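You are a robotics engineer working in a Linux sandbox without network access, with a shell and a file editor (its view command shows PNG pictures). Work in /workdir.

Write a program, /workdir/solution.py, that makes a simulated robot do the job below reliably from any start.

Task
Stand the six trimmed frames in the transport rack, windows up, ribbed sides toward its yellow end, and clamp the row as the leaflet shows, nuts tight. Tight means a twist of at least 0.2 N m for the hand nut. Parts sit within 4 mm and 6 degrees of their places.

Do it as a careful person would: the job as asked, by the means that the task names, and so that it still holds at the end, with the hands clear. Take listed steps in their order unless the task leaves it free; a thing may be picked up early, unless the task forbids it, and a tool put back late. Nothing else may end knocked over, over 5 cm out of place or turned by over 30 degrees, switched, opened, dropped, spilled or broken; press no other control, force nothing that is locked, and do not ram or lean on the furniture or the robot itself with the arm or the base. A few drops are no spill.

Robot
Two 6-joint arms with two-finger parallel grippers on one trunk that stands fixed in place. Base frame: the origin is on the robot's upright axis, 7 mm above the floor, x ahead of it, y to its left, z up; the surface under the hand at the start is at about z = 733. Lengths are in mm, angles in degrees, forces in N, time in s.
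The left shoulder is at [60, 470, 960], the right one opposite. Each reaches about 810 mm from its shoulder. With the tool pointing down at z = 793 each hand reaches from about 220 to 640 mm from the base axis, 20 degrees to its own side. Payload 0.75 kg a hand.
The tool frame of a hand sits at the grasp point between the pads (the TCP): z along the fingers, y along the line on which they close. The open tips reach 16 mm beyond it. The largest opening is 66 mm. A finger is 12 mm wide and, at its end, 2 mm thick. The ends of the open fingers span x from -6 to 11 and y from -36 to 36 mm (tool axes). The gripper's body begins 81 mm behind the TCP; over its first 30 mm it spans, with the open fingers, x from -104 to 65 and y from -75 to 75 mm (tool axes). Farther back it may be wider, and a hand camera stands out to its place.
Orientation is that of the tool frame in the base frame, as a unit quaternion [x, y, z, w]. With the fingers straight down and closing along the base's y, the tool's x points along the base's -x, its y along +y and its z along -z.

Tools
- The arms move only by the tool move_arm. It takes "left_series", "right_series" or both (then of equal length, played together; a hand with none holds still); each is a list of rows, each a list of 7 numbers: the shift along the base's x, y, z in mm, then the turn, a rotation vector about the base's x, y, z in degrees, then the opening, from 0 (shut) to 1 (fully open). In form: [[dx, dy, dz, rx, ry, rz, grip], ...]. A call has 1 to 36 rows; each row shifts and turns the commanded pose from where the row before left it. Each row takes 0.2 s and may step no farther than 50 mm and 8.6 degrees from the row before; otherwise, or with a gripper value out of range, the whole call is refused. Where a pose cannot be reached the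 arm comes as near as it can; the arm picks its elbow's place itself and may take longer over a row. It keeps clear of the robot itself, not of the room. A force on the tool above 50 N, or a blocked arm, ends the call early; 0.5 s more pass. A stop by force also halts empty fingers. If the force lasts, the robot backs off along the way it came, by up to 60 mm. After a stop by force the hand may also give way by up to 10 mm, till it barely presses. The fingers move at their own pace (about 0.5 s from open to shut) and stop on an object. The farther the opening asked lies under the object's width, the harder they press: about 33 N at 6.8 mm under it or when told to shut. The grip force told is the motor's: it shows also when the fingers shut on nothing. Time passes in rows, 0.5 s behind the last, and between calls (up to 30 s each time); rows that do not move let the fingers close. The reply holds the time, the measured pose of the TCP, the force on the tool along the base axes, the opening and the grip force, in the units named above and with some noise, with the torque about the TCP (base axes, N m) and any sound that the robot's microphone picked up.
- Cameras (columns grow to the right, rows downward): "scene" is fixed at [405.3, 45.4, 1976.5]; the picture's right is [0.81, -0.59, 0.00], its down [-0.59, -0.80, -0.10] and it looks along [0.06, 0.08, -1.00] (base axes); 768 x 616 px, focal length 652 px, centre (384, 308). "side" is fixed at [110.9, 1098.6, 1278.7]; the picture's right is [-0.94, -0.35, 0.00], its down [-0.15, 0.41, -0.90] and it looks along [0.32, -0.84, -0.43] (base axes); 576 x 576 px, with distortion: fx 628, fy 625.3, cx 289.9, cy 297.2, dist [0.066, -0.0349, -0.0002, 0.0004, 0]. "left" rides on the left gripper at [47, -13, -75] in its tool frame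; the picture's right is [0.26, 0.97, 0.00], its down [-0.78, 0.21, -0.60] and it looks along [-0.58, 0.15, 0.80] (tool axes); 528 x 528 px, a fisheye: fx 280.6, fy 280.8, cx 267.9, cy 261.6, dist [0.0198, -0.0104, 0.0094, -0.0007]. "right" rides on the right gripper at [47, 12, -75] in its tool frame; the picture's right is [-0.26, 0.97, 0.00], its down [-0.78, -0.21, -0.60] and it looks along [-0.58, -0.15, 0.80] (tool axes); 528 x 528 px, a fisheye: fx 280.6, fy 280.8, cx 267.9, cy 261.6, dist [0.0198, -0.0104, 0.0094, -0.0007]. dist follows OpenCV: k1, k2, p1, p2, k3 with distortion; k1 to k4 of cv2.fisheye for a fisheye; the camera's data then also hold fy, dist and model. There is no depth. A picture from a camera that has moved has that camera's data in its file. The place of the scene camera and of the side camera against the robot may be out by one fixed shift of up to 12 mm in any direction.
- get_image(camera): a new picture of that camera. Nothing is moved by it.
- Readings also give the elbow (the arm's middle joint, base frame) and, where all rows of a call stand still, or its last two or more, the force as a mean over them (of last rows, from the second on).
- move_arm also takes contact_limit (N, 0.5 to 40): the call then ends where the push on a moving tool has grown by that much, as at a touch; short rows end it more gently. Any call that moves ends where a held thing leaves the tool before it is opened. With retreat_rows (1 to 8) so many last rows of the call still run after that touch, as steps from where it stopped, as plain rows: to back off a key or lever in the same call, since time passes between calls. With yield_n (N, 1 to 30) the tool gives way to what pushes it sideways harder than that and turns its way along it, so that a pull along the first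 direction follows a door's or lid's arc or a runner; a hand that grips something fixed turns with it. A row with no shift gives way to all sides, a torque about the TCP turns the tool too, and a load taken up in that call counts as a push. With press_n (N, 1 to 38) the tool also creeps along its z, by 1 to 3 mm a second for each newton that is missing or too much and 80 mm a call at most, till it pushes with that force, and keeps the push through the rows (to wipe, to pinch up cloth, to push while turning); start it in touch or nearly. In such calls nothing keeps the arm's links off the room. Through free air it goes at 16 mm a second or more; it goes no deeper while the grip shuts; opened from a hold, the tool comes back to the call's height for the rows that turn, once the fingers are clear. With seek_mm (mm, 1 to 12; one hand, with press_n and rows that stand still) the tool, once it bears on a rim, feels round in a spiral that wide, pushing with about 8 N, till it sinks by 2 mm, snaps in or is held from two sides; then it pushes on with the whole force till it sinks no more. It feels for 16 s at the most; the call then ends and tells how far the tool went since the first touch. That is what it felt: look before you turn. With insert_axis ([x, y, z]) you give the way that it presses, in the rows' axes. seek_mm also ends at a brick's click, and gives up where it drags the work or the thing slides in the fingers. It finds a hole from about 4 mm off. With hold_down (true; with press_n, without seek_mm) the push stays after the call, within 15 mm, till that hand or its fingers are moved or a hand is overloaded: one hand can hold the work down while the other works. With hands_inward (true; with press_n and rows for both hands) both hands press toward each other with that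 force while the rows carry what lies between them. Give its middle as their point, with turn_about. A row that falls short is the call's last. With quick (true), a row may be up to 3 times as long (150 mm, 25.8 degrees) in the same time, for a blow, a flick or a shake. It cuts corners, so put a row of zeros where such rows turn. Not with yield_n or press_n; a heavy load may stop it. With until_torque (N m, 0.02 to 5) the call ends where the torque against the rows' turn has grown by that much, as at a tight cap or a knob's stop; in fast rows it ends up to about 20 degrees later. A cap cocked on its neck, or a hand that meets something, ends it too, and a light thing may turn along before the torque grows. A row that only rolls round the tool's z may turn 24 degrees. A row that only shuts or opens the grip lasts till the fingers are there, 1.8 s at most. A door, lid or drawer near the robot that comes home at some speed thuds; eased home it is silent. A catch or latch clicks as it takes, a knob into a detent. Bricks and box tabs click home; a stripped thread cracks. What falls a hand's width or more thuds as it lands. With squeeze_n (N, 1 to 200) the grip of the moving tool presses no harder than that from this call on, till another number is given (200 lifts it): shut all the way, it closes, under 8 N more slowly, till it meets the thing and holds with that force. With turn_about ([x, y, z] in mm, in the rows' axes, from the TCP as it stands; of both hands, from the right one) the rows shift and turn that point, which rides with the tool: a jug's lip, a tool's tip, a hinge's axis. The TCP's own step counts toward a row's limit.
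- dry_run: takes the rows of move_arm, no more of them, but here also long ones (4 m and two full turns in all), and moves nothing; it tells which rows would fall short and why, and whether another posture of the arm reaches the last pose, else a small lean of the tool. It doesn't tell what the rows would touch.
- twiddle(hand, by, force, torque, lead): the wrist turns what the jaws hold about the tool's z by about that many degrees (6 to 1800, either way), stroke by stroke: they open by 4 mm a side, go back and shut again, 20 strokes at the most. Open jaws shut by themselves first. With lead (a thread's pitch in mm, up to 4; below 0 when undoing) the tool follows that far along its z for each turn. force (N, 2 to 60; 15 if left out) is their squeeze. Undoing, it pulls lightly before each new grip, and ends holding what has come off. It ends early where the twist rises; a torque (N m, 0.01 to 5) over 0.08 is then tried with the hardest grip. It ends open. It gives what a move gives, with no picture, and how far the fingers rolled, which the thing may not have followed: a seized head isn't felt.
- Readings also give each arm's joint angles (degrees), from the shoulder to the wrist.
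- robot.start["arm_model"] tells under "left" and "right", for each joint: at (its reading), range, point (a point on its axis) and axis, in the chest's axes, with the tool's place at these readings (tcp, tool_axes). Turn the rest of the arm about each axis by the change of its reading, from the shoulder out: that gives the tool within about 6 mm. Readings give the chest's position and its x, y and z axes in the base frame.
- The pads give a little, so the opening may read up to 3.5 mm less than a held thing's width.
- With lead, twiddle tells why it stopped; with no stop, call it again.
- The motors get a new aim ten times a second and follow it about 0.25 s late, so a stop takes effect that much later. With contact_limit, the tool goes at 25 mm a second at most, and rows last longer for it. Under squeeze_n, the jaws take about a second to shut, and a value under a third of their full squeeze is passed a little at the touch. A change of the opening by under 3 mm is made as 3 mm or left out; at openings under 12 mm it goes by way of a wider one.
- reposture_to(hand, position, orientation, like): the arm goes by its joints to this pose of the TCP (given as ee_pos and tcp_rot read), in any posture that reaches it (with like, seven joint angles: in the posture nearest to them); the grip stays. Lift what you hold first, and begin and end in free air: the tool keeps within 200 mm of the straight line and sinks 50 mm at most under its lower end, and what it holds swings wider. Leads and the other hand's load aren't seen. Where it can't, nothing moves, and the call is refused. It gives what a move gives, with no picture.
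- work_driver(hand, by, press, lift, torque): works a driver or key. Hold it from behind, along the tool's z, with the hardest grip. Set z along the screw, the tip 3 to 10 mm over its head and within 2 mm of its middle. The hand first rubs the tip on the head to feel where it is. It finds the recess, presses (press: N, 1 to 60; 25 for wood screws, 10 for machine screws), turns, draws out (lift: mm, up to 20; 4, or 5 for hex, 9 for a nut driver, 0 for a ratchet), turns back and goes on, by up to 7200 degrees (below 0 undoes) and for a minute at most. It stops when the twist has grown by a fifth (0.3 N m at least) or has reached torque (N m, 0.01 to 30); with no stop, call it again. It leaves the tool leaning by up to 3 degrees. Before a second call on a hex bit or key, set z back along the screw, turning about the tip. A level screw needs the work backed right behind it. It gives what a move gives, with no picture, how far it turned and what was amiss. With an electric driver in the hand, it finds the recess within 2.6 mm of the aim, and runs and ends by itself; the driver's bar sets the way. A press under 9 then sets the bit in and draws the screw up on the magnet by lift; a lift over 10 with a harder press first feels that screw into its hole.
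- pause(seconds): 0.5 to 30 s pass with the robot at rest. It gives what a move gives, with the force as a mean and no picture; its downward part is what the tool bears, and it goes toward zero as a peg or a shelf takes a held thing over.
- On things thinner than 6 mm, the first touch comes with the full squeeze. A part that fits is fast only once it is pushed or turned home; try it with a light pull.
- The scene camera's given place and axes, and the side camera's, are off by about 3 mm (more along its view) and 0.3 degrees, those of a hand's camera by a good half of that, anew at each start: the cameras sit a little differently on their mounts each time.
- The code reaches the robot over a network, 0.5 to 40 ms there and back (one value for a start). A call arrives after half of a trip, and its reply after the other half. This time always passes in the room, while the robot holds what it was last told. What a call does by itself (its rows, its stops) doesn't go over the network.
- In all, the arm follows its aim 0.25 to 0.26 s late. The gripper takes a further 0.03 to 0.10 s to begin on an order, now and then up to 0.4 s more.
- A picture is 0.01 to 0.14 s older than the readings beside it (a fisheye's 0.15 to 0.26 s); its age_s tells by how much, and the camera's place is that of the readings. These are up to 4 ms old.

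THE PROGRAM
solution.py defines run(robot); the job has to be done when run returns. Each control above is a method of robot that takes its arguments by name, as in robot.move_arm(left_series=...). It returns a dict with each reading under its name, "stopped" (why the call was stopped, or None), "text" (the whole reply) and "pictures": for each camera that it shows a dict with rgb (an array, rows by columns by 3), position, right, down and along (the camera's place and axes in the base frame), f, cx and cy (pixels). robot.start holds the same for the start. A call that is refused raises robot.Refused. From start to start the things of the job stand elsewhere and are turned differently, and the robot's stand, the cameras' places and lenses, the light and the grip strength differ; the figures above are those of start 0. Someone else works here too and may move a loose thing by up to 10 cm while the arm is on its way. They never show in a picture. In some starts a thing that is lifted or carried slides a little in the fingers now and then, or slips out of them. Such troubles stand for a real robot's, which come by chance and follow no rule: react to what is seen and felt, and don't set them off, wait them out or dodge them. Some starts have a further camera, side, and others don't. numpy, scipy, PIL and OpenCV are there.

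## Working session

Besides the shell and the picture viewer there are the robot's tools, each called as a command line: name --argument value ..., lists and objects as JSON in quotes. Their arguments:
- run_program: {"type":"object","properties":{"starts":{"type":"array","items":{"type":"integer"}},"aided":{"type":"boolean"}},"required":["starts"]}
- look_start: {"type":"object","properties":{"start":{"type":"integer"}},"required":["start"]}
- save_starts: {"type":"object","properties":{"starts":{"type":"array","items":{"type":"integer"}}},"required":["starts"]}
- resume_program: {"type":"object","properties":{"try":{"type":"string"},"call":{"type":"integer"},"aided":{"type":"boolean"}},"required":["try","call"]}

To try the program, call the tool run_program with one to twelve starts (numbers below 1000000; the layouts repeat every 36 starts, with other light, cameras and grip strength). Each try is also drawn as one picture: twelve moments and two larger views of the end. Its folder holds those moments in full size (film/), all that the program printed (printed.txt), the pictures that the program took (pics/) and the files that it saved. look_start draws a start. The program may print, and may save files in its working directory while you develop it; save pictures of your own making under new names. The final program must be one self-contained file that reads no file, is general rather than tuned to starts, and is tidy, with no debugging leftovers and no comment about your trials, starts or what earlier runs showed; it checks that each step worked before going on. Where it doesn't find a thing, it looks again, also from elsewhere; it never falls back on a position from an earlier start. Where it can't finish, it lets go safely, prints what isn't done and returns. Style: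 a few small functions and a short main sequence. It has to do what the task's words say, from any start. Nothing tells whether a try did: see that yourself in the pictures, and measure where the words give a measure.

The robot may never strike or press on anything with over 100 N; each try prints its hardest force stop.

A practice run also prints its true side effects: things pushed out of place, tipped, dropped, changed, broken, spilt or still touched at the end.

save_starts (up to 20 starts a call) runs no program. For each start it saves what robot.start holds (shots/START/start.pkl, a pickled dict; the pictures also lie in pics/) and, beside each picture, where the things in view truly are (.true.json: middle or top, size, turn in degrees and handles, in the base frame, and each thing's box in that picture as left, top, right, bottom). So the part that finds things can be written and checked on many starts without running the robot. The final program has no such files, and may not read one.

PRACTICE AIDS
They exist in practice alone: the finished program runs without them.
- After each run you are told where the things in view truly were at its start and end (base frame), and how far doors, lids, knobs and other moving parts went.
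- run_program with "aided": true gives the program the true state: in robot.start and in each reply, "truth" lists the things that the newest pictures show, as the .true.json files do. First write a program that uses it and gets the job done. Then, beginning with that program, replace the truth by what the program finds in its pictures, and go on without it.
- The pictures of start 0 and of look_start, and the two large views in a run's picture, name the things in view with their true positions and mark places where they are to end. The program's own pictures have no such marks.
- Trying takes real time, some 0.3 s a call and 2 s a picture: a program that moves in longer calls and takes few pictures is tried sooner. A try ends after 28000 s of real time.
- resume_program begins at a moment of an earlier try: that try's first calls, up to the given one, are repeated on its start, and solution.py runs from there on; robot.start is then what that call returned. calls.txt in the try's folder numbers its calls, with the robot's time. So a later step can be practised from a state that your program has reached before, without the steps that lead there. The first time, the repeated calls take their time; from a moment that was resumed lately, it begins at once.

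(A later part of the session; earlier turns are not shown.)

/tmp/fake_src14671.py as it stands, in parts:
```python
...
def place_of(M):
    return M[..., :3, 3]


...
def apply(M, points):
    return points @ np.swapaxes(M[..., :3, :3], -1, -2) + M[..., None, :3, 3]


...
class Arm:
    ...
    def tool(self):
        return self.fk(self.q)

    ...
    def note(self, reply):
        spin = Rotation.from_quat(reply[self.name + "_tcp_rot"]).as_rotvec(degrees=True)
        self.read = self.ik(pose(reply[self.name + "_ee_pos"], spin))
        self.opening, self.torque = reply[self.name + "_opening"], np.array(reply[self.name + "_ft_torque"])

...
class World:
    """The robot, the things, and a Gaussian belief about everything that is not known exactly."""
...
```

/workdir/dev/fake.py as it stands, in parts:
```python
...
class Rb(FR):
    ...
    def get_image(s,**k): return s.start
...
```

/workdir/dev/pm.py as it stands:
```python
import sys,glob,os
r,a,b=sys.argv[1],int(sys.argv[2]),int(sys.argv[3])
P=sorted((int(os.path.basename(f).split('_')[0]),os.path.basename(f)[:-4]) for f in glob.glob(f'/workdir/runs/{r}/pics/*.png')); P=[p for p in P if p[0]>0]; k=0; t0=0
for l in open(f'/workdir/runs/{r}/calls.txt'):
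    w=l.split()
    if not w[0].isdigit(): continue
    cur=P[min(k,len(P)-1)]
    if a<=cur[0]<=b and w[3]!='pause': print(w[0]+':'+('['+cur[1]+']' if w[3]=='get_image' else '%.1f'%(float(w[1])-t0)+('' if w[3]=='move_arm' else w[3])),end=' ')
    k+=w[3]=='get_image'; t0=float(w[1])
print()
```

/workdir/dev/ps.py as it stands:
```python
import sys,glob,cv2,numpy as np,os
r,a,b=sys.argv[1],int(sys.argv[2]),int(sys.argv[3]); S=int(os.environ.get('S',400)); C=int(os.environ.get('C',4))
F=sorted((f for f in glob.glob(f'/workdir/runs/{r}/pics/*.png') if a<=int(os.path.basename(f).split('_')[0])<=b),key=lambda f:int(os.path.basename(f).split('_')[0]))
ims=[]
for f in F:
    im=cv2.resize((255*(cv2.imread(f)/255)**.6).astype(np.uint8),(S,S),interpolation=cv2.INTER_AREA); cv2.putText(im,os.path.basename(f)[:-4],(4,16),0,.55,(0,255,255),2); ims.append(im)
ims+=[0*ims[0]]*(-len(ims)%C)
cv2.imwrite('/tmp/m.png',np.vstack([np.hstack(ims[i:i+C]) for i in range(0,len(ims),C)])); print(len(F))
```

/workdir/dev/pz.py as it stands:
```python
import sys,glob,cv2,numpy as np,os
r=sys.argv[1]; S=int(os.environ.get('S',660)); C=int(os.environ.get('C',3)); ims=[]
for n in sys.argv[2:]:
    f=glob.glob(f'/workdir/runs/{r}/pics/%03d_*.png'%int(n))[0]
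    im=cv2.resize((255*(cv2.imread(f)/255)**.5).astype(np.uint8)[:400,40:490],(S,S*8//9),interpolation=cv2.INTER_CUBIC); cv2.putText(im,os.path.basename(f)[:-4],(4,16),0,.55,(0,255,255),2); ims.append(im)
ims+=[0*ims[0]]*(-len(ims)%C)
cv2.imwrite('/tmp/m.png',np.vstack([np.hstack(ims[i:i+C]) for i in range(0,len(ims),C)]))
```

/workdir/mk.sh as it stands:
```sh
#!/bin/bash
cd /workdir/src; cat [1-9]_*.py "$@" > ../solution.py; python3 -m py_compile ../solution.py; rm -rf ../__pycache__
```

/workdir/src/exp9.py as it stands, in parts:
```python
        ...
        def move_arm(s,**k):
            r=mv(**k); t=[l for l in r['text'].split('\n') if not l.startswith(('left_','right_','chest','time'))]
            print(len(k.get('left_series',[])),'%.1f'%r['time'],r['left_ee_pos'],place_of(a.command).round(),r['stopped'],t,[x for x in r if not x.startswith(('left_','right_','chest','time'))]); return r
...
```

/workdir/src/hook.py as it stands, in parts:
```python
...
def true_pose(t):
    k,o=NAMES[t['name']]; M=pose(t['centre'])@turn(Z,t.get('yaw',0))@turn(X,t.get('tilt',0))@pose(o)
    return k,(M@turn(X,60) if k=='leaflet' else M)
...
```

View /tmp/m.png

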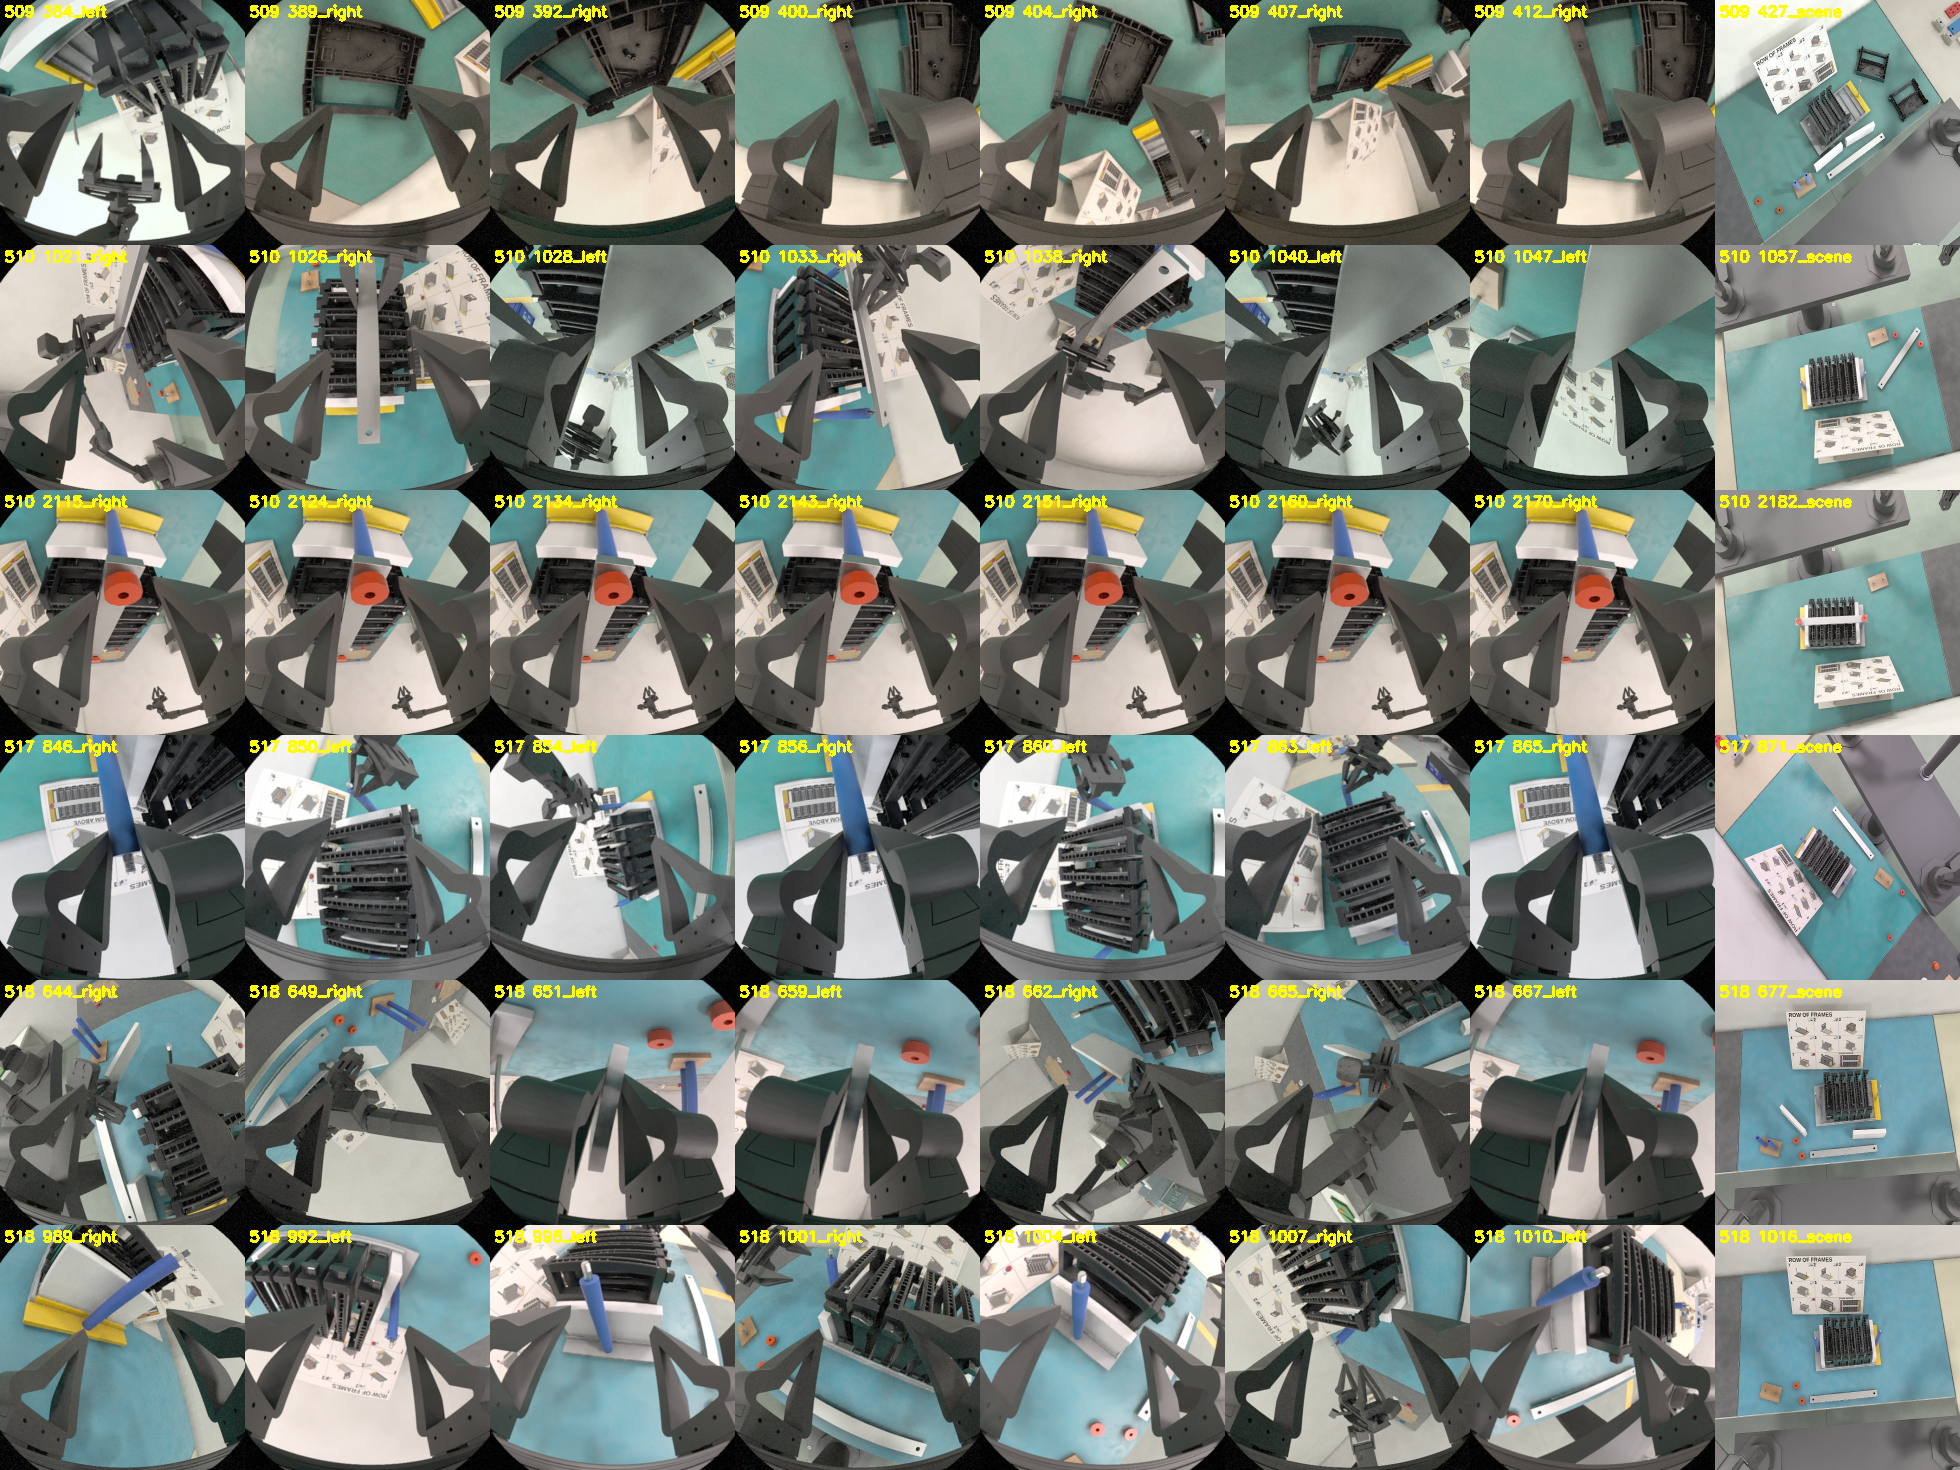

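```bash
cd /workdir && python3 dev/pm.py 053_start518 725 800; S=320 C=6 python3 dev/ps.py 053_start518 728 800; python3 dev/pm.py 053_start518 1066 1150
```

```text
668:2.7 670:[725_left] 672:[727_right] 673:31.9 674:1.5 676:[732_left] 677:4.1 678:1.5 680:[736_left] 681:3.9 682:2.5 683:1.9 684:2.9 685:1.7 687:[743_left] 688:2.0 689:1.5 690:1.5 691:3.1 693:[749_left] 694:11.2 695:2.7 696:2.1 697:1.4 698:6.6 700:[756_right] 701:2.9 702:2.8 704:[760_right] 706:[762_left] 707:12.8 708:2.1 709:1.7 710:1.6 711:1.3 712:1.3 713:2.9 714:2.3 715:4.5 716:1.9 717:1.5 719:[776_left] 720:2.4 721:2.7 722:1.5 724:[781_left] 725:6.1 726:2.1 727:1.1 729:[786_left] 730:3.3 731:4.3 732:2.5 734:[791_right] 735:4.0 736:1.3 737:5.4 738:2.0 739:3.3 741:[798_right] 
12
1003:[1066_right] 1004:30.6 1006:[1069_left] 1007:3.1 1008:4.9 1009:1.3 1011:[1074_left] 1012:4.0 1013:2.7 1014:2.4 1015:3.1 1016:1.3 1018:[1081_left] 1019:2.0 1020:1.9 1021:1.5 1022:3.0 1024:[1088_left] 1025:7.2 1027:[1091_right] 1028:2.4 1029:4.1 1031:[1095_right] 1033:[1097_left] 1034:4.3 1035:6.1 1036:1.7 1037:1.4 1038:6.8 1039:1.3 1041:[1105_right] 1042:2.7 1043:4.3 1044:2.3 1046:[1110_right] 1048:[1112_left] 1049:6.4 1050:1.1 1051:1.1 1052:1.1 1053:1.2 1054:1.1 1055:1.7 1056:1.5 1057:1.3 1058:1.1 1059:1.1 1060:1.6 1061:1.1 1062:2.3 1063:2.6 1065:[1129_right] 1066:2.9 1067:1.9 1069:[1133_left] 1070:12.4 1072:[1136_right] 1073:2.9 1074:3.2 1076:[1140_right] 1077:6.8 1079:[1144_right] 1080:4.4 1082:[1147_left] 
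```

View /tmp/m.png

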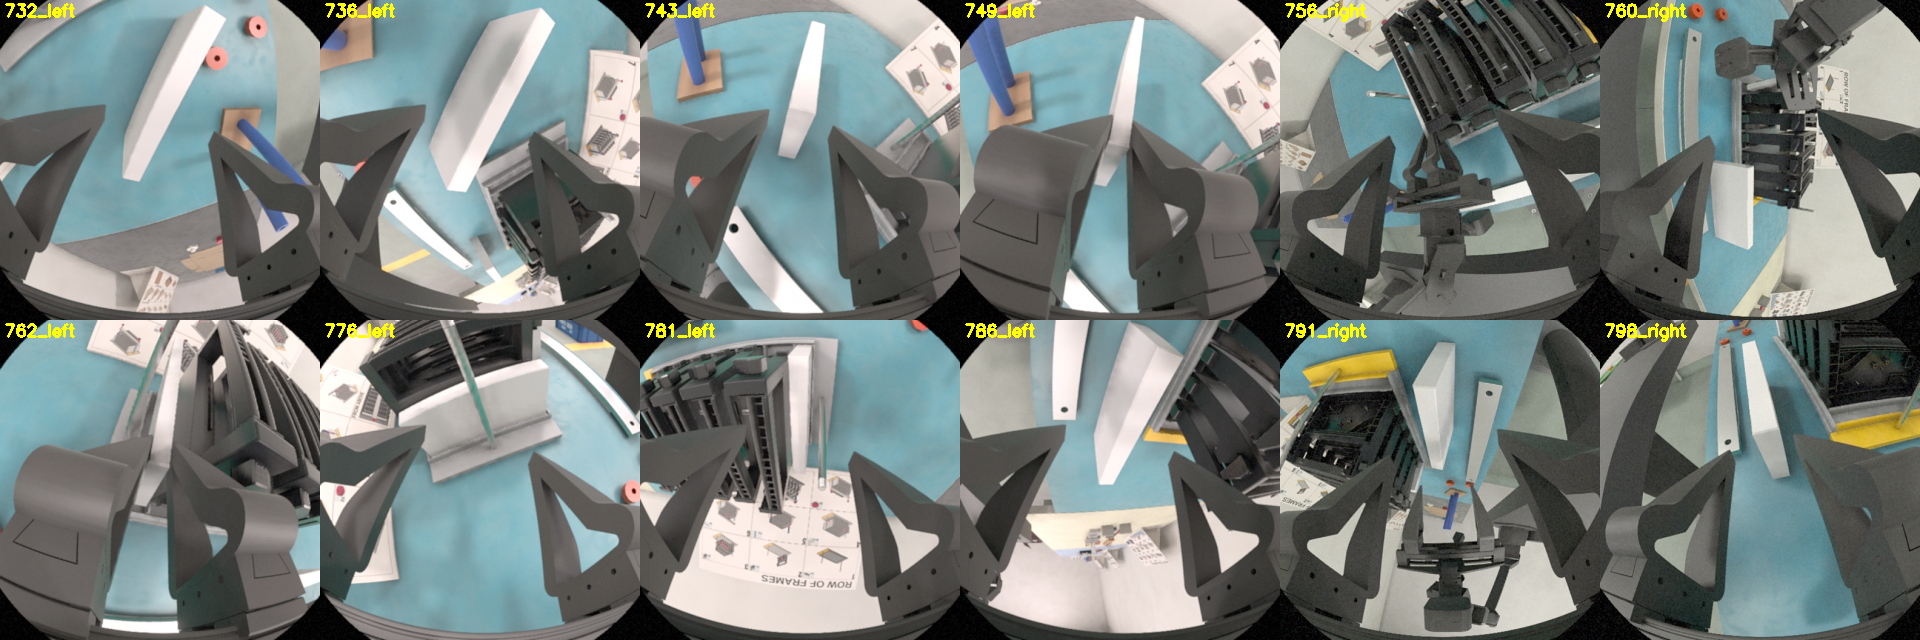

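```bash
cd /workdir && S=640 C=3 python3 dev/pz.py 053_start518 756 762 776 781 992 1001
```

```text
(no output)
```

View /tmp/m.png

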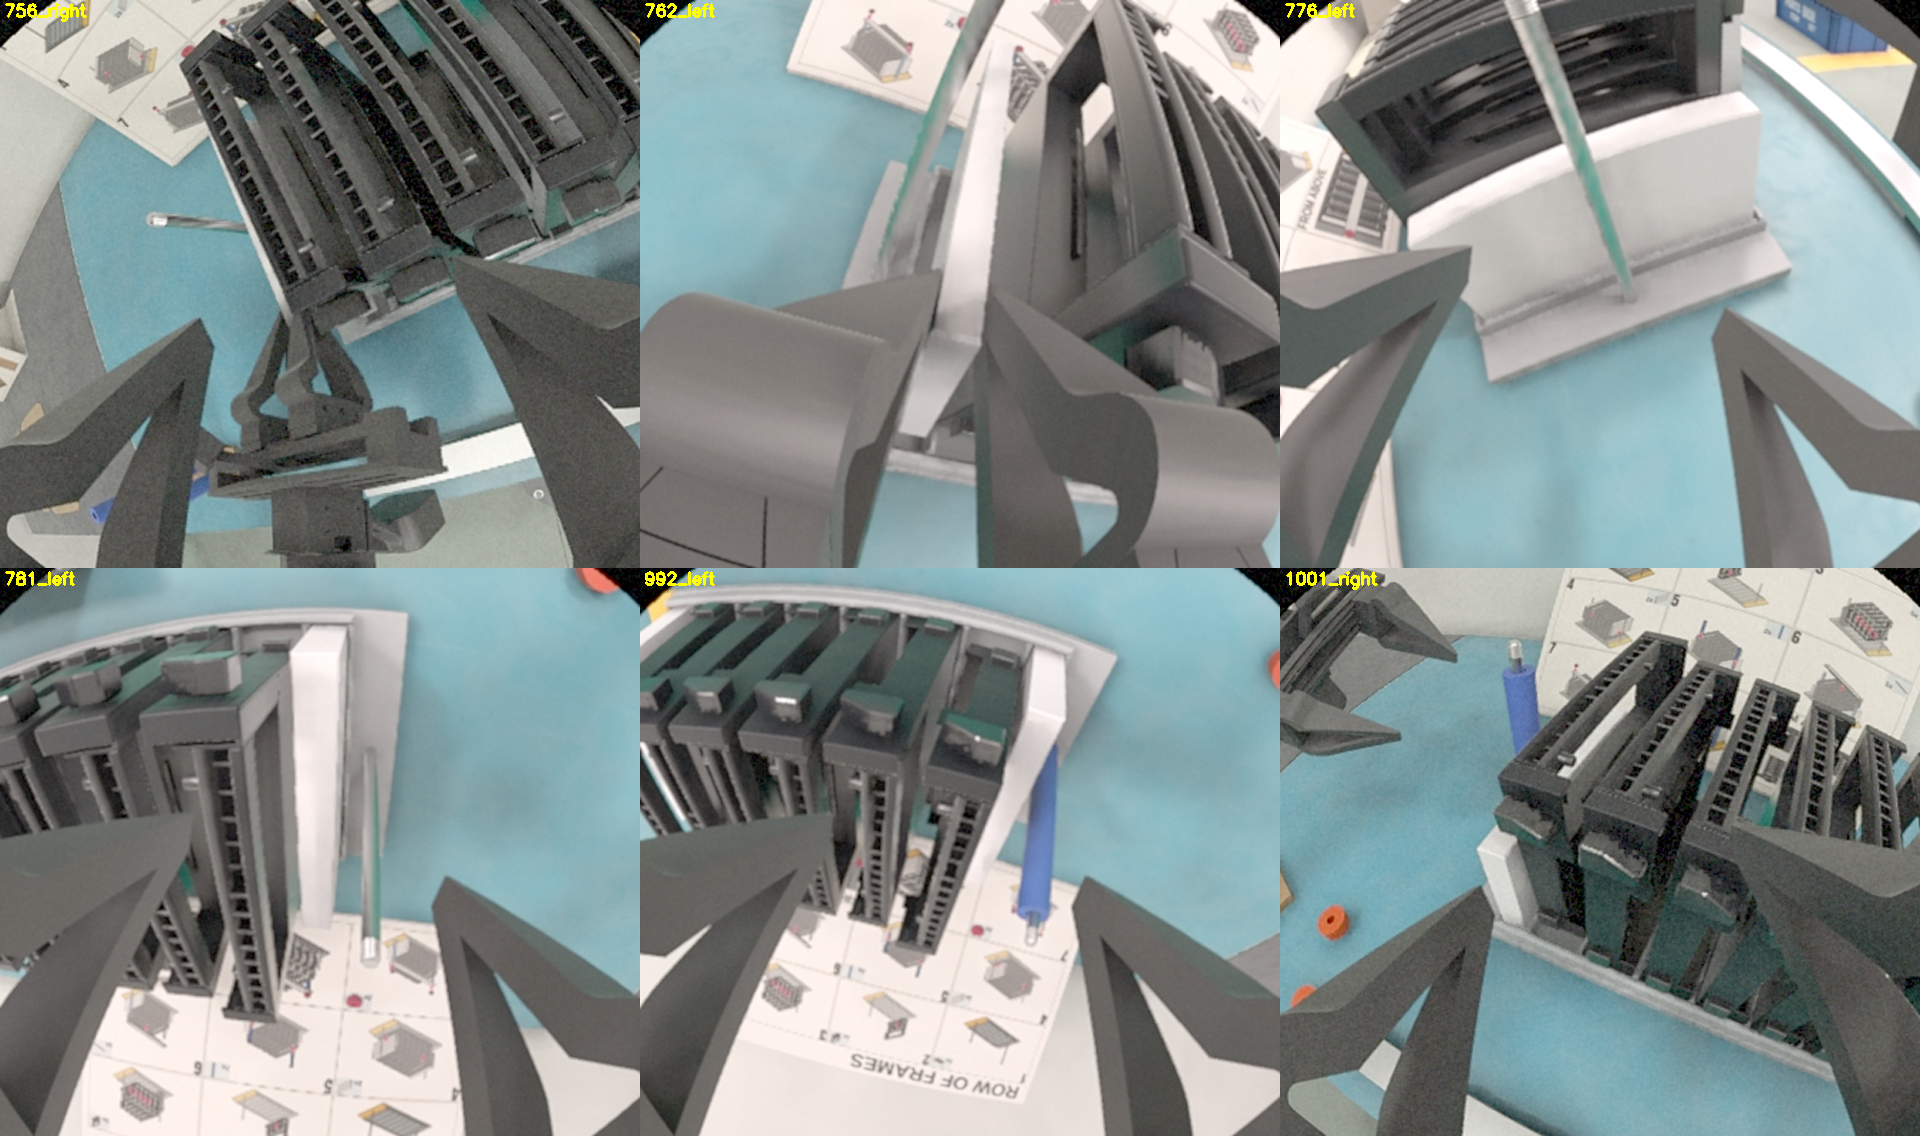

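```bash
cd /workdir && cat > src/exp8.py <<'E'
def run(robot):
    w=World(robot); a=w.arms[0]
    def st(tag):
        global RR
        T=robot.get_image(camera='left')['truth']; T+=robot.get_image(camera='right')['truth']
        RR=R=true_pose([t for t in T if 'rack' in t['name']][0])[1]
        F={tuple(t['centre']):t for t in T if ('frame' in t['name'] or 'pad' in t['name']) and abs(apply(inv(R),np.array([t['centre']]))[0,1])<40 and -160<apply(inv(R),np.array([t['centre']]))[0,0]<-80}
        print(tag,place_of(inv(R)@a.tool).round(1),a.opening,[(apply(inv(R),np.array([t['centre']]))[0].round(1).tolist(),t['yaw'],t.get('tilt',0)) for t in F.values()])
    st('start'); print((inv(RR)@a.tool)[:3,:3].T.round(2).tolist())
    def mv(tag,d,g,n=2):
        r=robot.move_arm(left_series=[[*(np.array(d)/n).tolist(),0,0,0,g/66]]*n+[[0,0,0,0,0,0,g/66]]); a.note(r); st(tag)
    exec(open('/workdir/dev/a.txt').read())
E
cat > dev/a.txt <<'E'
g=a.opening
for k in range(5): mv('back',-9*a.tool[:3,2],g)
E
./mk.sh hook.py exp8.py
```

```text
(no output)
```

resume_program --try "053_start518" --call 712 --aided true

```text
start 518: the program ran to its end; ended at 1478 s after 17 calls; force stops 0; side effects: none; picture: runs/054_start518/film.png
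truly, at the start (base frame, mm): transport rack middle [532.0, 12.0, 832.0], turned -89.0 degrees; trimmed frame middle [567.0, 242.0, 812.0], turned 7.0 degrees; trimmed frame middle [580.0, 325.0, 812.0], turned -179.0 degrees; trimmed frame middle [583.0, 402.0, 812.0], turned 5.0 degrees; trimmed frame middle [529.0, 504.0, 812.0], turned -180.0 degrees; trimmed frame middle [421.0, -330.0, 755.0], turned -82.0 degrees; trimmed frame middle [748.0, -293.0, 755.0], turned 80.0 degrees; foam pad middle [386.0, 150.0, 782.0], turned 12.0 degrees; spacer tube middle [361.0, 477.0, 826.0], turned -107.0 degrees; foam pad middle [369.0, -95.0, 782.0], turned -1.0 degrees; spacer tube middle [344.0, 419.0, 826.0], turned -107.0 degrees; hold-down bar middle [306.0, 46.0, 745.0], turned -89.0 degrees; hand nut middle [301.0, 275.0, 745.0], turned 61.0 degrees; hand nut middle [371.0, 305.0, 745.0], turned -156.0 degrees; peg board middle [353.0, 448.0, 757.0], turned -107.0 degrees
truly, at the end (base frame, mm): transport rack middle [532.0, 12.0, 832.0], turned -89.0 degrees; trimmed frame middle [531.0, 117.0, 831.0], turned 1.0 degrees; trimmed frame middle [525.0, 74.0, 825.0], turned 1.0 degrees; trimmed frame middle [526.0, 32.0, 825.0], turned 1.0 degrees; trimmed frame middle [527.0, -10.0, 825.0], turned 2.0 degrees; trimmed frame middle [528.0, -51.0, 825.0], turned 2.0 degrees; trimmed frame middle [529.0, -93.0, 825.0], turned 1.0 degrees; foam pad middle [529.0, 151.0, 795.0], turned 91.0 degrees; spacer tube middle [361.0, 477.0, 826.0], turned -107.0 degrees; foam pad middle [369.0, -95.0, 782.0], turned -1.0 degrees; spacer tube middle [344.0, 419.0, 826.0], turned -107.0 degrees; hold-down bar middle [306.0, 46.0, 745.0], turned -89.0 degrees; hand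 nut middle [301.0, 275.0, 745.0], turned 61.0 degrees; hand nut middle [371.0, 305.0, 745.0], turned -156.0 degrees; peg board middle [353.0, 448.0, 757.0], turned -107.0 degrees; leaflet middle [806.0, 108.0, 870.0], turned -93.0 degrees
start [-150.6  -89.3  101.2] 26.8 [([-105.0, 0.8, 94.0], 1.0, 90), ([-140.0, 0.4, 59.0], 91.0, 2)]
[[-0.16, 0.49, 0.85], [0.99, 0.04, 0.16], [0.04, 0.87, -0.49]]
back [-150.8  -95.8   98.2] 26.8 [([-105.0, 0.8, 94.0], 1.0, 90), ([-140.0, 0.4, 59.0], 91.0, 2)]
back [-150.5 -103.5  103. ] 26.8 [([-105.0, 0.8, 94.0], 1.0, 90), ([-139.0, -0.6, 59.0], 91.0, 1), ([-139.0, -0.6, 58.0], 91.0, 1)]
back [-151.1 -111.6  108.9] 26.8 [([-105.0, 0.8, 94.0], 1.0, 90), ([-139.0, -0.6, 58.0], 91.0, 0)]
back [-151.1 -119.4  113. ] 26.8 [([-105.0, 0.8, 94.0], 1.0, 90), ([-139.0, -0.6, 58.0], 91.0, 0)]
back [-150.9 -127.   118.8] 26.8 [([-105.0, 0.8, 94.0], 1.0, 90), ([-139.0, -0.6, 58.0], 91.0, 0)]
```

```bash
cd /workdir && cat > dev/a.txt <<'E'
for k in range(4): mv('down',-7*Z,0)
mv('open',0*Z,24); mv('shift',RR[:3,0]*6-9*a.tool[:3,2],24); mv('open',0*Z,28)
E
```

```text
(no output)
```

resume_program --try "053_start518" --call 706 --aided true

```text
start 518: the program ran to its end; ended at 1459 s after 23 calls; force stops 0; side effects: row pad is still touched; picture: runs/055_start518/film.png
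truly, at the start (base frame, mm): transport rack middle [532.0, 12.0, 832.0], turned -89.0 degrees; trimmed frame middle [567.0, 242.0, 812.0], turned 7.0 degrees; trimmed frame middle [580.0, 325.0, 812.0], turned -179.0 degrees; trimmed frame middle [583.0, 402.0, 812.0], turned 5.0 degrees; trimmed frame middle [529.0, 504.0, 812.0], turned -180.0 degrees; trimmed frame middle [421.0, -330.0, 755.0], turned -82.0 degrees; trimmed frame middle [748.0, -293.0, 755.0], turned 80.0 degrees; foam pad middle [386.0, 150.0, 782.0], turned 12.0 degrees; spacer tube middle [361.0, 477.0, 826.0], turned -107.0 degrees; foam pad middle [369.0, -95.0, 782.0], turned -1.0 degrees; spacer tube middle [344.0, 419.0, 826.0], turned -107.0 degrees; hold-down bar middle [306.0, 46.0, 745.0], turned -89.0 degrees; hand nut middle [301.0, 275.0, 745.0], turned 61.0 degrees; hand nut middle [371.0, 305.0, 745.0], turned -156.0 degrees; peg board middle [353.0, 448.0, 757.0], turned -107.0 degrees
truly, at the end (base frame, mm): transport rack middle [533.0, 12.0, 832.0], turned -89.0 degrees; trimmed frame middle [533.0, 117.0, 831.0], turned 0.0 degrees; trimmed frame middle [527.0, 74.0, 825.0], turned 1.0 degrees; trimmed frame middle [528.0, 32.0, 825.0], turned 1.0 degrees; trimmed frame middle [528.0, -10.0, 825.0], turned 1.0 degrees; trimmed frame middle [529.0, -51.0, 825.0], turned 1.0 degrees; trimmed frame middle [530.0, -93.0, 825.0], turned 1.0 degrees; foam pad middle [531.0, 153.0, 796.0], turned 91.0 degrees; spacer tube middle [361.0, 477.0, 826.0], turned -107.0 degrees; foam pad middle [369.0, -95.0, 782.0], turned -1.0 degrees; spacer tube middle [344.0, 419.0, 826.0], turned -107.0 degrees; hold-down bar middle [306.0, 46.0, 745.0], turned -89.0 degrees; hand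 nut middle [301.0, 275.0, 745.0], turned 61.0 degrees; hand nut middle [371.0, 305.0, 745.0], turned -156.0 degrees; peg board middle [353.0, 448.0, 757.0], turned -107.0 degrees; leaflet middle [806.0, 108.0, 870.0], turned -93.0 degrees
start [-154.7  -80.4  121.5] 9.8 [([-105.0, 0.8, 94.0], 1.0, 90), ([-144.0, 1.5, 80.0], 91.0, 8)]
[[-0.17, 0.5, 0.85], [0.98, 0.04, 0.17], [0.05, 0.87, -0.49]]
down [-155.2  -80.5  115.3] 9.8 [([-105.0, 0.8, 94.0], 1.0, 90), ([-144.0, 1.5, 73.0], 92.0, 8)]
down [-155.2  -80.7  108.6] 9.8 [([-105.0, 0.8, 94.0], 1.0, 90), ([-145.0, 0.5, 67.0], 92.0, 8)]
down [-153.5  -82.5  104.9] 9.8 [([-105.0, 0.8, 94.0], 0.0, 90), ([-143.0, -0.5, 65.0], 92.0, 8)]
down [-152.1  -82.8  100.4] 9.8 [([-105.0, 1.8, 94.0], 0.0, 90), ([-143.0, 0.5, 62.0], 92.0, 8)]
open [-156.   -80.9   94.6] 23.8 [([-105.0, 1.8, 94.0], 0.0, 90), ([-146.0, 0.5, 59.0], 91.0, 11)]
shift [-152.1  -89.1   92.7] 23.8 [([-105.0, 1.8, 94.0], 0.0, 90), ([-142.0, 0.5, 59.0], 91.0, 5)]
open [-152.2  -88.8   93.5] 27.8 [([-105.0, 1.8, 94.0], 0.0, 90), ([-141.0, 0.5, 59.0], 91.0, 4)]
```

```bash
cd /workdir && ls runs/053_start518/film | tr '\n' ' '; python3 - <<'E'
import cv2,glob,numpy as np,json
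r='/workdir/runs/053_start518/'
ims=[]
for f in ('pics/677_scene.png','pics/1016_scene.png'):
    im=cv2.imread(r+f)[215:375,320:520]; im=cv2.resize((255*(im/255)**.5).astype(np.uint8),(750,600),interpolation=cv2.INTER_CUBIC); cv2.putText(im,f,(4,16),0,.6,(0,255,255),2); ims.append(im)
cv2.imwrite('/tmp/m.png',np.hstack(ims))
E
```

```text
00_0s.png 01_97s.png 02_163s.png 03_340s.png 04_654s.png 05_913s.png 06_1258s.png 07_1542s.png 08_2017s.png 09_2762s.png 10_3062s.png 11_3492s.png 
```

View /tmp/m.png

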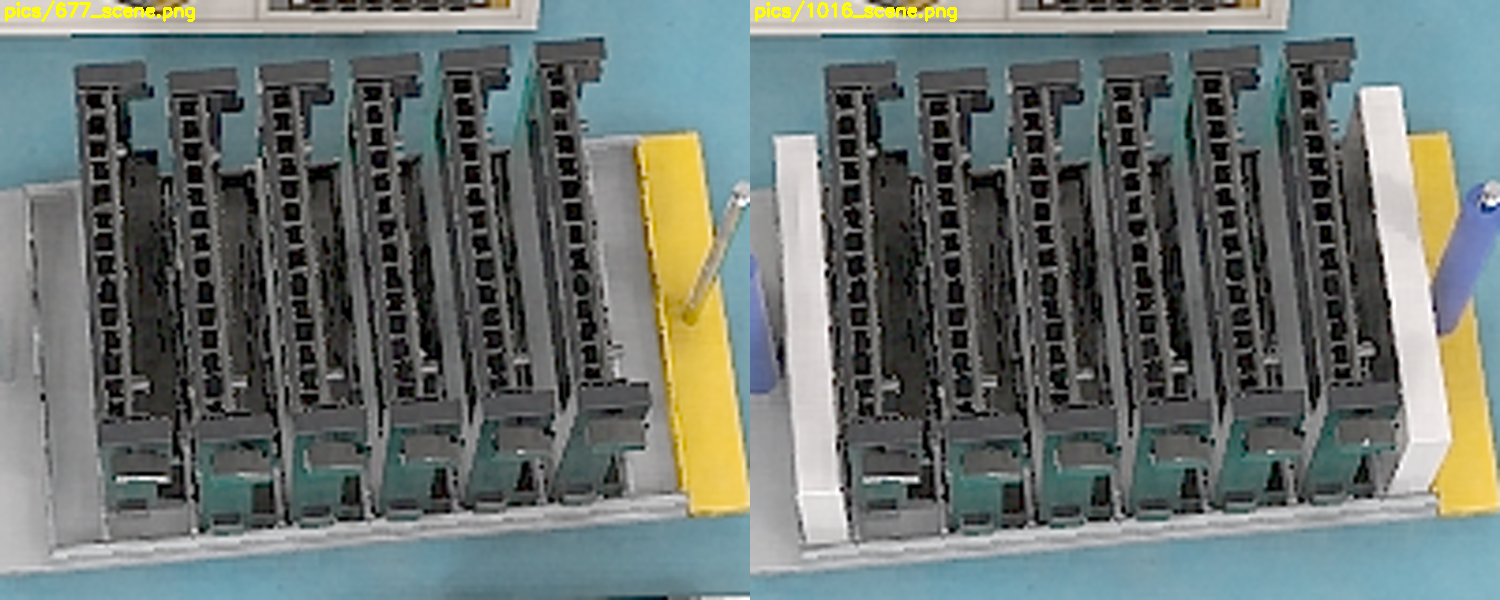

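```bash
cd /workdir && python3 dev/pm.py 053_start518 60 235; S=270 C=7 python3 dev/ps.py 053_start518 80 235
```

```text
51:2.9 53:[061_left] 55:[064_right] 56:32.3 58:[068_left] 59:6.4 60:1.5 62:[073_right] 63:4.1 64:1.7 65:5.7 66:1.4 68:[081_left] 69:1.7 70:1.8 71:1.5 72:2.9 74:[088_left] 75:3.8 76:3.1 77:3.9 78:3.9 79:2.6 80:5.7 82:[099_right] 83:1.9 84:3.1 85:1.3 87:[105_right] 89:[107_left] 90:4.3 91:1.1 92:1.1 93:1.2 94:1.1 95:1.1 96:2.1 97:1.5 98:1.5 99:1.1 100:1.2 101:1.1 102:1.3 103:1.3 104:2.0 105:2.2 106:1.5 108:[129_left] 109:3.0 110:2.7 112:[133_left] 113:4.7 114:2.7 116:[138_left] 117:2.8 118:2.5 120:[142_left] 121:4.6 122:1.7 123:5.7 124:1.8 125:2.8 126:1.5 128:[152_left] 129:1.8 130:2.1 131:1.5 132:2.9 134:[159_left] 135:7.2 136:1.5 138:[163_right] 139:2.0 140:4.5 141:2.1 143:[169_right] 145:[171_left] 146:3.1 147:5.5 148:3.9 149:7.7 150:0.9 151:3.5 153:[180_left] 154:2.6 155:2.2 156:1.5 157:1.3 158:1.5 159:1.3 160:3.2 161:2.9 162:1.4 164:[193_left] 165:2.2 166:1.9 167:1.6 168:2.9 170:[199_left] 171:4.6 172:7.8 173:2.7 174:3.7 175:6.4 177:[207_right] 178:2.3 179:4.7 180:1.9 182:[213_right] 184:[215_left] 
20
```

View /tmp/m.png

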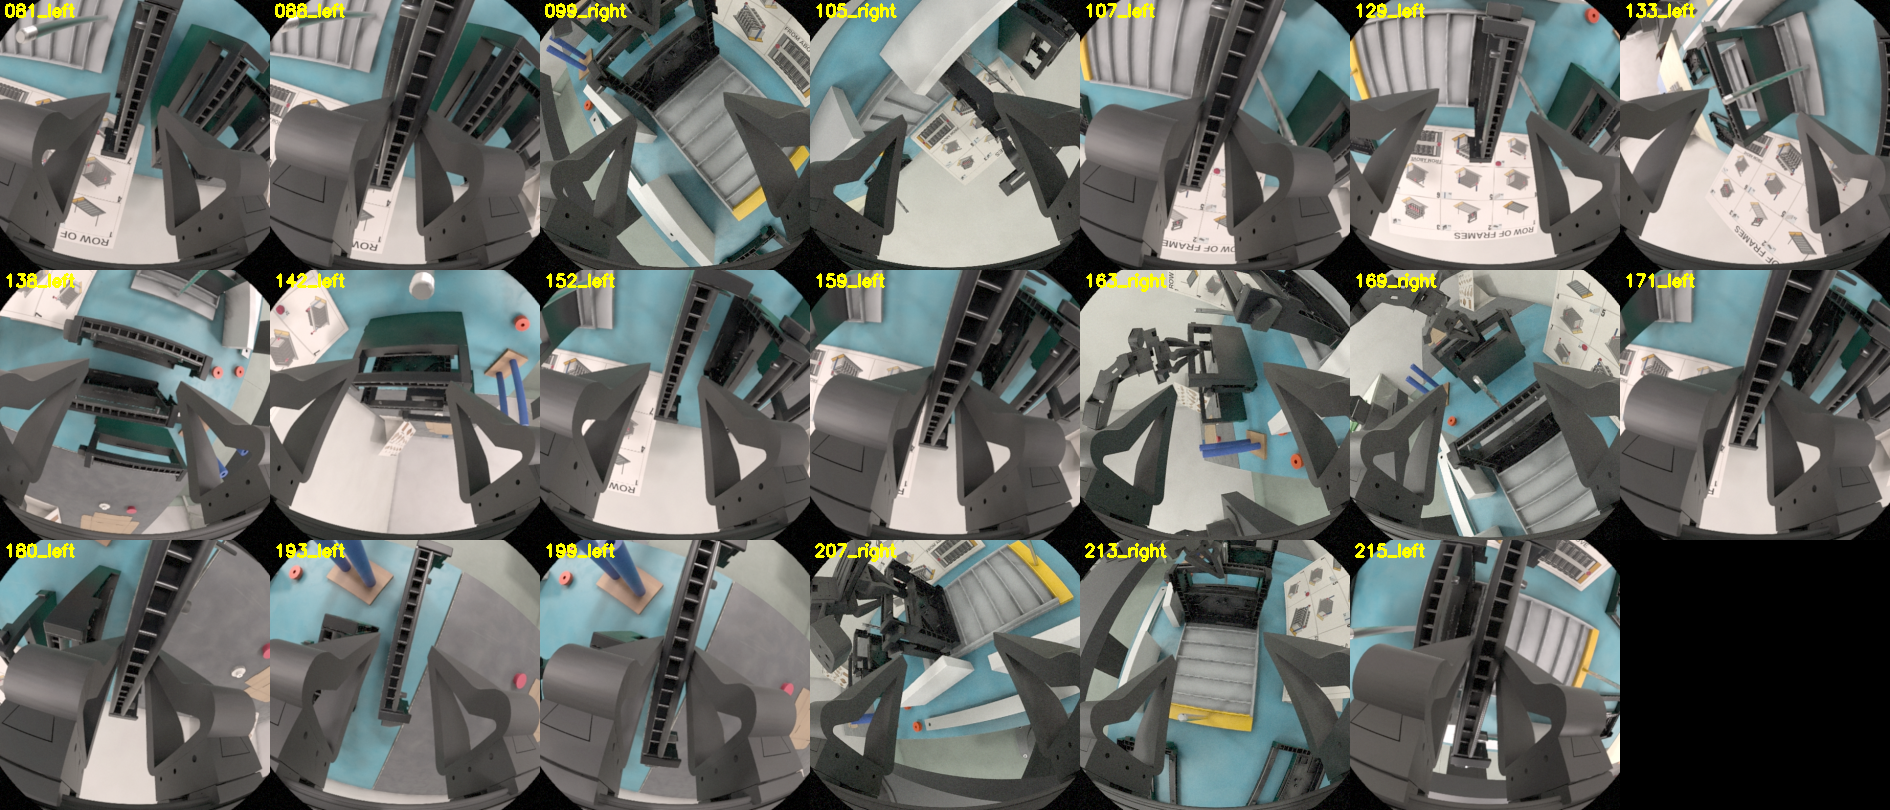

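```bash
cd /workdir && python3 dev/pm.py 053_start518 216 300; echo pass > dev/a.txt; sed -i 's/\[0,0\]<-80/[0,0]<-40/' src/exp8.py; ./mk.sh hook.py exp8.py
```

```text
185:4.8 186:1.1 187:1.1 188:1.1 189:1.1 190:1.1 191:1.2 192:1.1 193:1.7 194:1.3 195:1.5 196:1.1 197:1.1 198:1.6 199:1.1 200:2.3 201:3.8 202:1.5 204:[236_left] 205:3.1 207:[240_right] 208:5.9 209:1.3 211:[244_left] 212:2.3 213:3.0 215:[248_left] 216:3.9 217:5.4 218:3.2 219:1.1 221:[255_left] 222:2.3 223:1.1 224:2.5 225:1.1 226:1.5 227:3.0 229:[263_left] 230:4.7 231:5.5 232:2.5 233:6.6 235:[270_right] 236:2.0 237:3.5 238:2.3 240:[276_right] 242:[278_left] 243:5.3 244:1.1 245:1.1 246:1.1 247:1.1 248:1.1 249:1.2 250:1.1 251:1.3 252:1.9 253:3.9 254:1.5 256:[293_right] 257:3.7 258:5.1 259:1.6 261:[298_right] 263:[300_left] 
```

resume_program --try "053_start518" --call 184 --aided true

```text
start 518: the program ran to its end; ended at 344 s after 2 calls; force stops 0; side effects: row frame is still touched; picture: runs/056_start518/film.png
truly, at the start (base frame, mm): transport rack middle [532.0, 12.0, 832.0], turned -89.0 degrees; trimmed frame middle [567.0, 242.0, 812.0], turned 7.0 degrees; trimmed frame middle [580.0, 325.0, 812.0], turned -179.0 degrees; trimmed frame middle [583.0, 402.0, 812.0], turned 5.0 degrees; trimmed frame middle [529.0, 504.0, 812.0], turned -180.0 degrees; trimmed frame middle [421.0, -330.0, 755.0], turned -82.0 degrees; trimmed frame middle [748.0, -293.0, 755.0], turned 80.0 degrees; foam pad middle [386.0, 150.0, 782.0], turned 12.0 degrees; spacer tube middle [361.0, 477.0, 826.0], turned -107.0 degrees; foam pad middle [369.0, -95.0, 782.0], turned -1.0 degrees; spacer tube middle [344.0, 419.0, 826.0], turned -107.0 degrees; hold-down bar middle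 [306.0, 46.0, 745.0], turned -89.0 degrees; hand nut middle [301.0, 275.0, 745.0], turned 61.0 degrees; hand nut middle [371.0, 305.0, 745.0], turned -156.0 degrees; peg board middle [353.0, 448.0, 757.0], turned -107.0 degrees
truly, at the end (base frame, mm): transport rack middle [532.0, 12.0, 832.0], turned -89.0 degrees; trimmed frame middle [523.0, 116.0, 825.0], turned 1.0 degrees; trimmed frame middle [524.0, 73.0, 848.0], turned 1.0 degrees; trimmed frame middle [583.0, 402.0, 812.0], turned 5.0 degrees; trimmed frame middle [529.0, 504.0, 812.0], turned -180.0 degrees; trimmed frame middle [421.0, -330.0, 755.0], turned -82.0 degrees; trimmed frame middle [748.0, -293.0, 755.0], turned 80.0 degrees; foam pad middle [386.0, 150.0, 782.0], turned 12.0 degrees; spacer tube middle [361.0, 477.0, 826.0], turned -107.0 degrees; foam pad middle [369.0, -95.0, 782.0], turned -1.0 degrees; spacer tube middle [344.0, 419.0, 826.0], turned -107.0 degrees; hold-down bar middle [306.0, 46.0, 745.0], turned -89.0 degrees; hand nut middle [301.0, 275.0, 745.0], turned 61.0 degrees; hand nut middle [371.0, 305.0, 745.0], turned -156.0 degrees; leaflet middle [806.0, 108.0, 870.0], turned -93.0 degrees; peg board middle [353.0, 448.0, 757.0], turned -107.0 degrees
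start [-74.1  -1.4 174.5] 16.0 [([-104.1, -7.2, 88.0], 1.0, 90), ([-61.1, -6.9, 111.0], 1.0, 90)]
[[-0.05, 0.95, 0.31], [1.0, 0.05, 0.0], [-0.01, 0.31, -0.95]]
```

```bash
cd /workdir && cat > dev/a.txt <<'E'
g=a.opening
for k in range(3): mv('rise',5*Z,g)
for k in range(5): mv('back',-9*a.tool[:3,2],g)
E
```

```text
(no output)
```

resume_program --try "053_start518" --call 198 --aided true

```text
start 518: the program ran to its end; ended at 374 s after 26 calls; force stops 0; side effects: none; picture: runs/057_start518/film.png
truly, at the start (base frame, mm): transport rack middle [532.0, 12.0, 832.0], turned -89.0 degrees; trimmed frame middle [567.0, 242.0, 812.0], turned 7.0 degrees; trimmed frame middle [580.0, 325.0, 812.0], turned -179.0 degrees; trimmed frame middle [583.0, 402.0, 812.0], turned 5.0 degrees; trimmed frame middle [529.0, 504.0, 812.0], turned -180.0 degrees; trimmed frame middle [421.0, -330.0, 755.0], turned -82.0 degrees; trimmed frame middle [748.0, -293.0, 755.0], turned 80.0 degrees; foam pad middle [386.0, 150.0, 782.0], turned 12.0 degrees; spacer tube middle [361.0, 477.0, 826.0], turned -107.0 degrees; foam pad middle [369.0, -95.0, 782.0], turned -1.0 degrees; spacer tube middle [344.0, 419.0, 826.0], turned -107.0 degrees; hold-down bar middle [306.0, 46.0, 745.0], turned -89.0 degrees; hand nut middle [301.0, 275.0, 745.0], turned 61.0 degrees; hand nut middle [371.0, 305.0, 745.0], turned -156.0 degrees; peg board middle [353.0, 448.0, 757.0], turned -107.0 degrees
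truly, at the end (base frame, mm): transport rack middle [532.0, 12.0, 832.0], turned -89.0 degrees; trimmed frame middle [522.0, 137.0, 827.0], turned 1.0 degrees; trimmed frame middle [525.0, 74.0, 825.0], turned 1.0 degrees; trimmed frame middle [583.0, 402.0, 812.0], turned 5.0 degrees; trimmed frame middle [529.0, 504.0, 812.0], turned -180.0 degrees; trimmed frame middle [421.0, -330.0, 755.0], turned -82.0 degrees; trimmed frame middle [748.0, -293.0, 755.0], turned 80.0 degrees; foam pad middle [386.0, 150.0, 782.0], turned 12.0 degrees; spacer tube middle [361.0, 477.0, 826.0], turned -107.0 degrees; foam pad middle [369.0, -95.0, 782.0], turned -1.0 degrees; spacer tube middle [344.0, 419.0, 826.0], turned -107.0 degrees; hold-down bar middle [306.0, 46.0, 745.0], turned -89.0 degrees; hand nut middle [301.0, 275.0, 745.0], turned 61.0 degrees; hand nut middle [371.0, 305.0, 745.0], turned -156.0 degrees; leaflet middle [806.0, 108.0, 870.0], turned -93.0 degrees; peg board middle [353.0, 448.0, 757.0], turned -107.0 degrees
start [-75.1  -1.6 141.7] 32.0 [([-125.2, -7.8, 90.0], 1.0, 73), ([-62.1, -5.9, 88.0], 1.0, 90)]
[[-0.05, 0.94, 0.33], [1.0, 0.05, 0.01], [-0.01, 0.33, -0.94]]
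rise [-75.3  -1.9 144.4] 32.0 [([-125.2, -7.8, 90.0], 1.0, 73), ([-62.1, -5.9, 88.0], 1.0, 90)]
rise [-76.   -2.1 145.9] 32.0 [([-125.2, -7.8, 90.0], 1.0, 73), ([-62.1, -5.9, 88.0], 1.0, 90)]
rise [-75.3  -1.6 150.4] 32.0 [([-125.2, -7.8, 90.0], 1.0, 73), ([-62.1, -5.9, 88.0], 1.0, 90)]
back [-76.8  -3.9 151.3] 32.0 [([-125.2, -7.8, 90.0], 1.0, 73), ([-62.1, -5.9, 88.0], 1.0, 90)]
back [-75.8  -6.  160.9] 32.0 [([-125.2, -7.8, 90.0], 1.0, 73), ([-62.1, -5.9, 88.0], 1.0, 90)]
back [-76.1  -8.9 169.2] 32.0 [([-125.2, -7.8, 90.0], 1.0, 73), ([-62.1, -5.9, 88.0], 1.0, 90)]
back [-74.6 -11.4 178.2] 32.0 [([-125.2, -7.8, 90.0], 1.0, 73), ([-62.1, -5.9, 88.0], 1.0, 90)]
back [-74.2 -13.5 186.6] 32.0 [([-125.2, -7.8, 90.0], 1.0, 73), ([-62.1, -5.9, 88.0], 1.0, 90)]
```

```bash
cd /workdir && python3 - <<'E'
import cv2,glob,numpy as np,os
fs=sorted(glob.glob('/workdir/runs/057_start518/pics/*.png'))[:2]+['/workdir/runs/053_start518/pics/'+n+'.png' for n in ('236_left','240_right','244_left','270_right')]
ims=[]
for f in fs:
    im=cv2.resize((255*(cv2.imread(f)/255)**.5).astype(np.uint8),None,fx=1.15,fy=1.15,interpolation=cv2.INTER_CUBIC); cv2.putText(im,f[14:],(4,16),0,.55,(0,255,255),2); ims.append(im)
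cv2.imwrite('/tmp/m.png',np.vstack([np.hstack(ims[:3]),np.hstack(ims[3:])]))
E
cat > dev/a.txt <<'E'
for g in (23,26,29,32): mv('open',0*Z,g)
E
```

```text
(no output)
```

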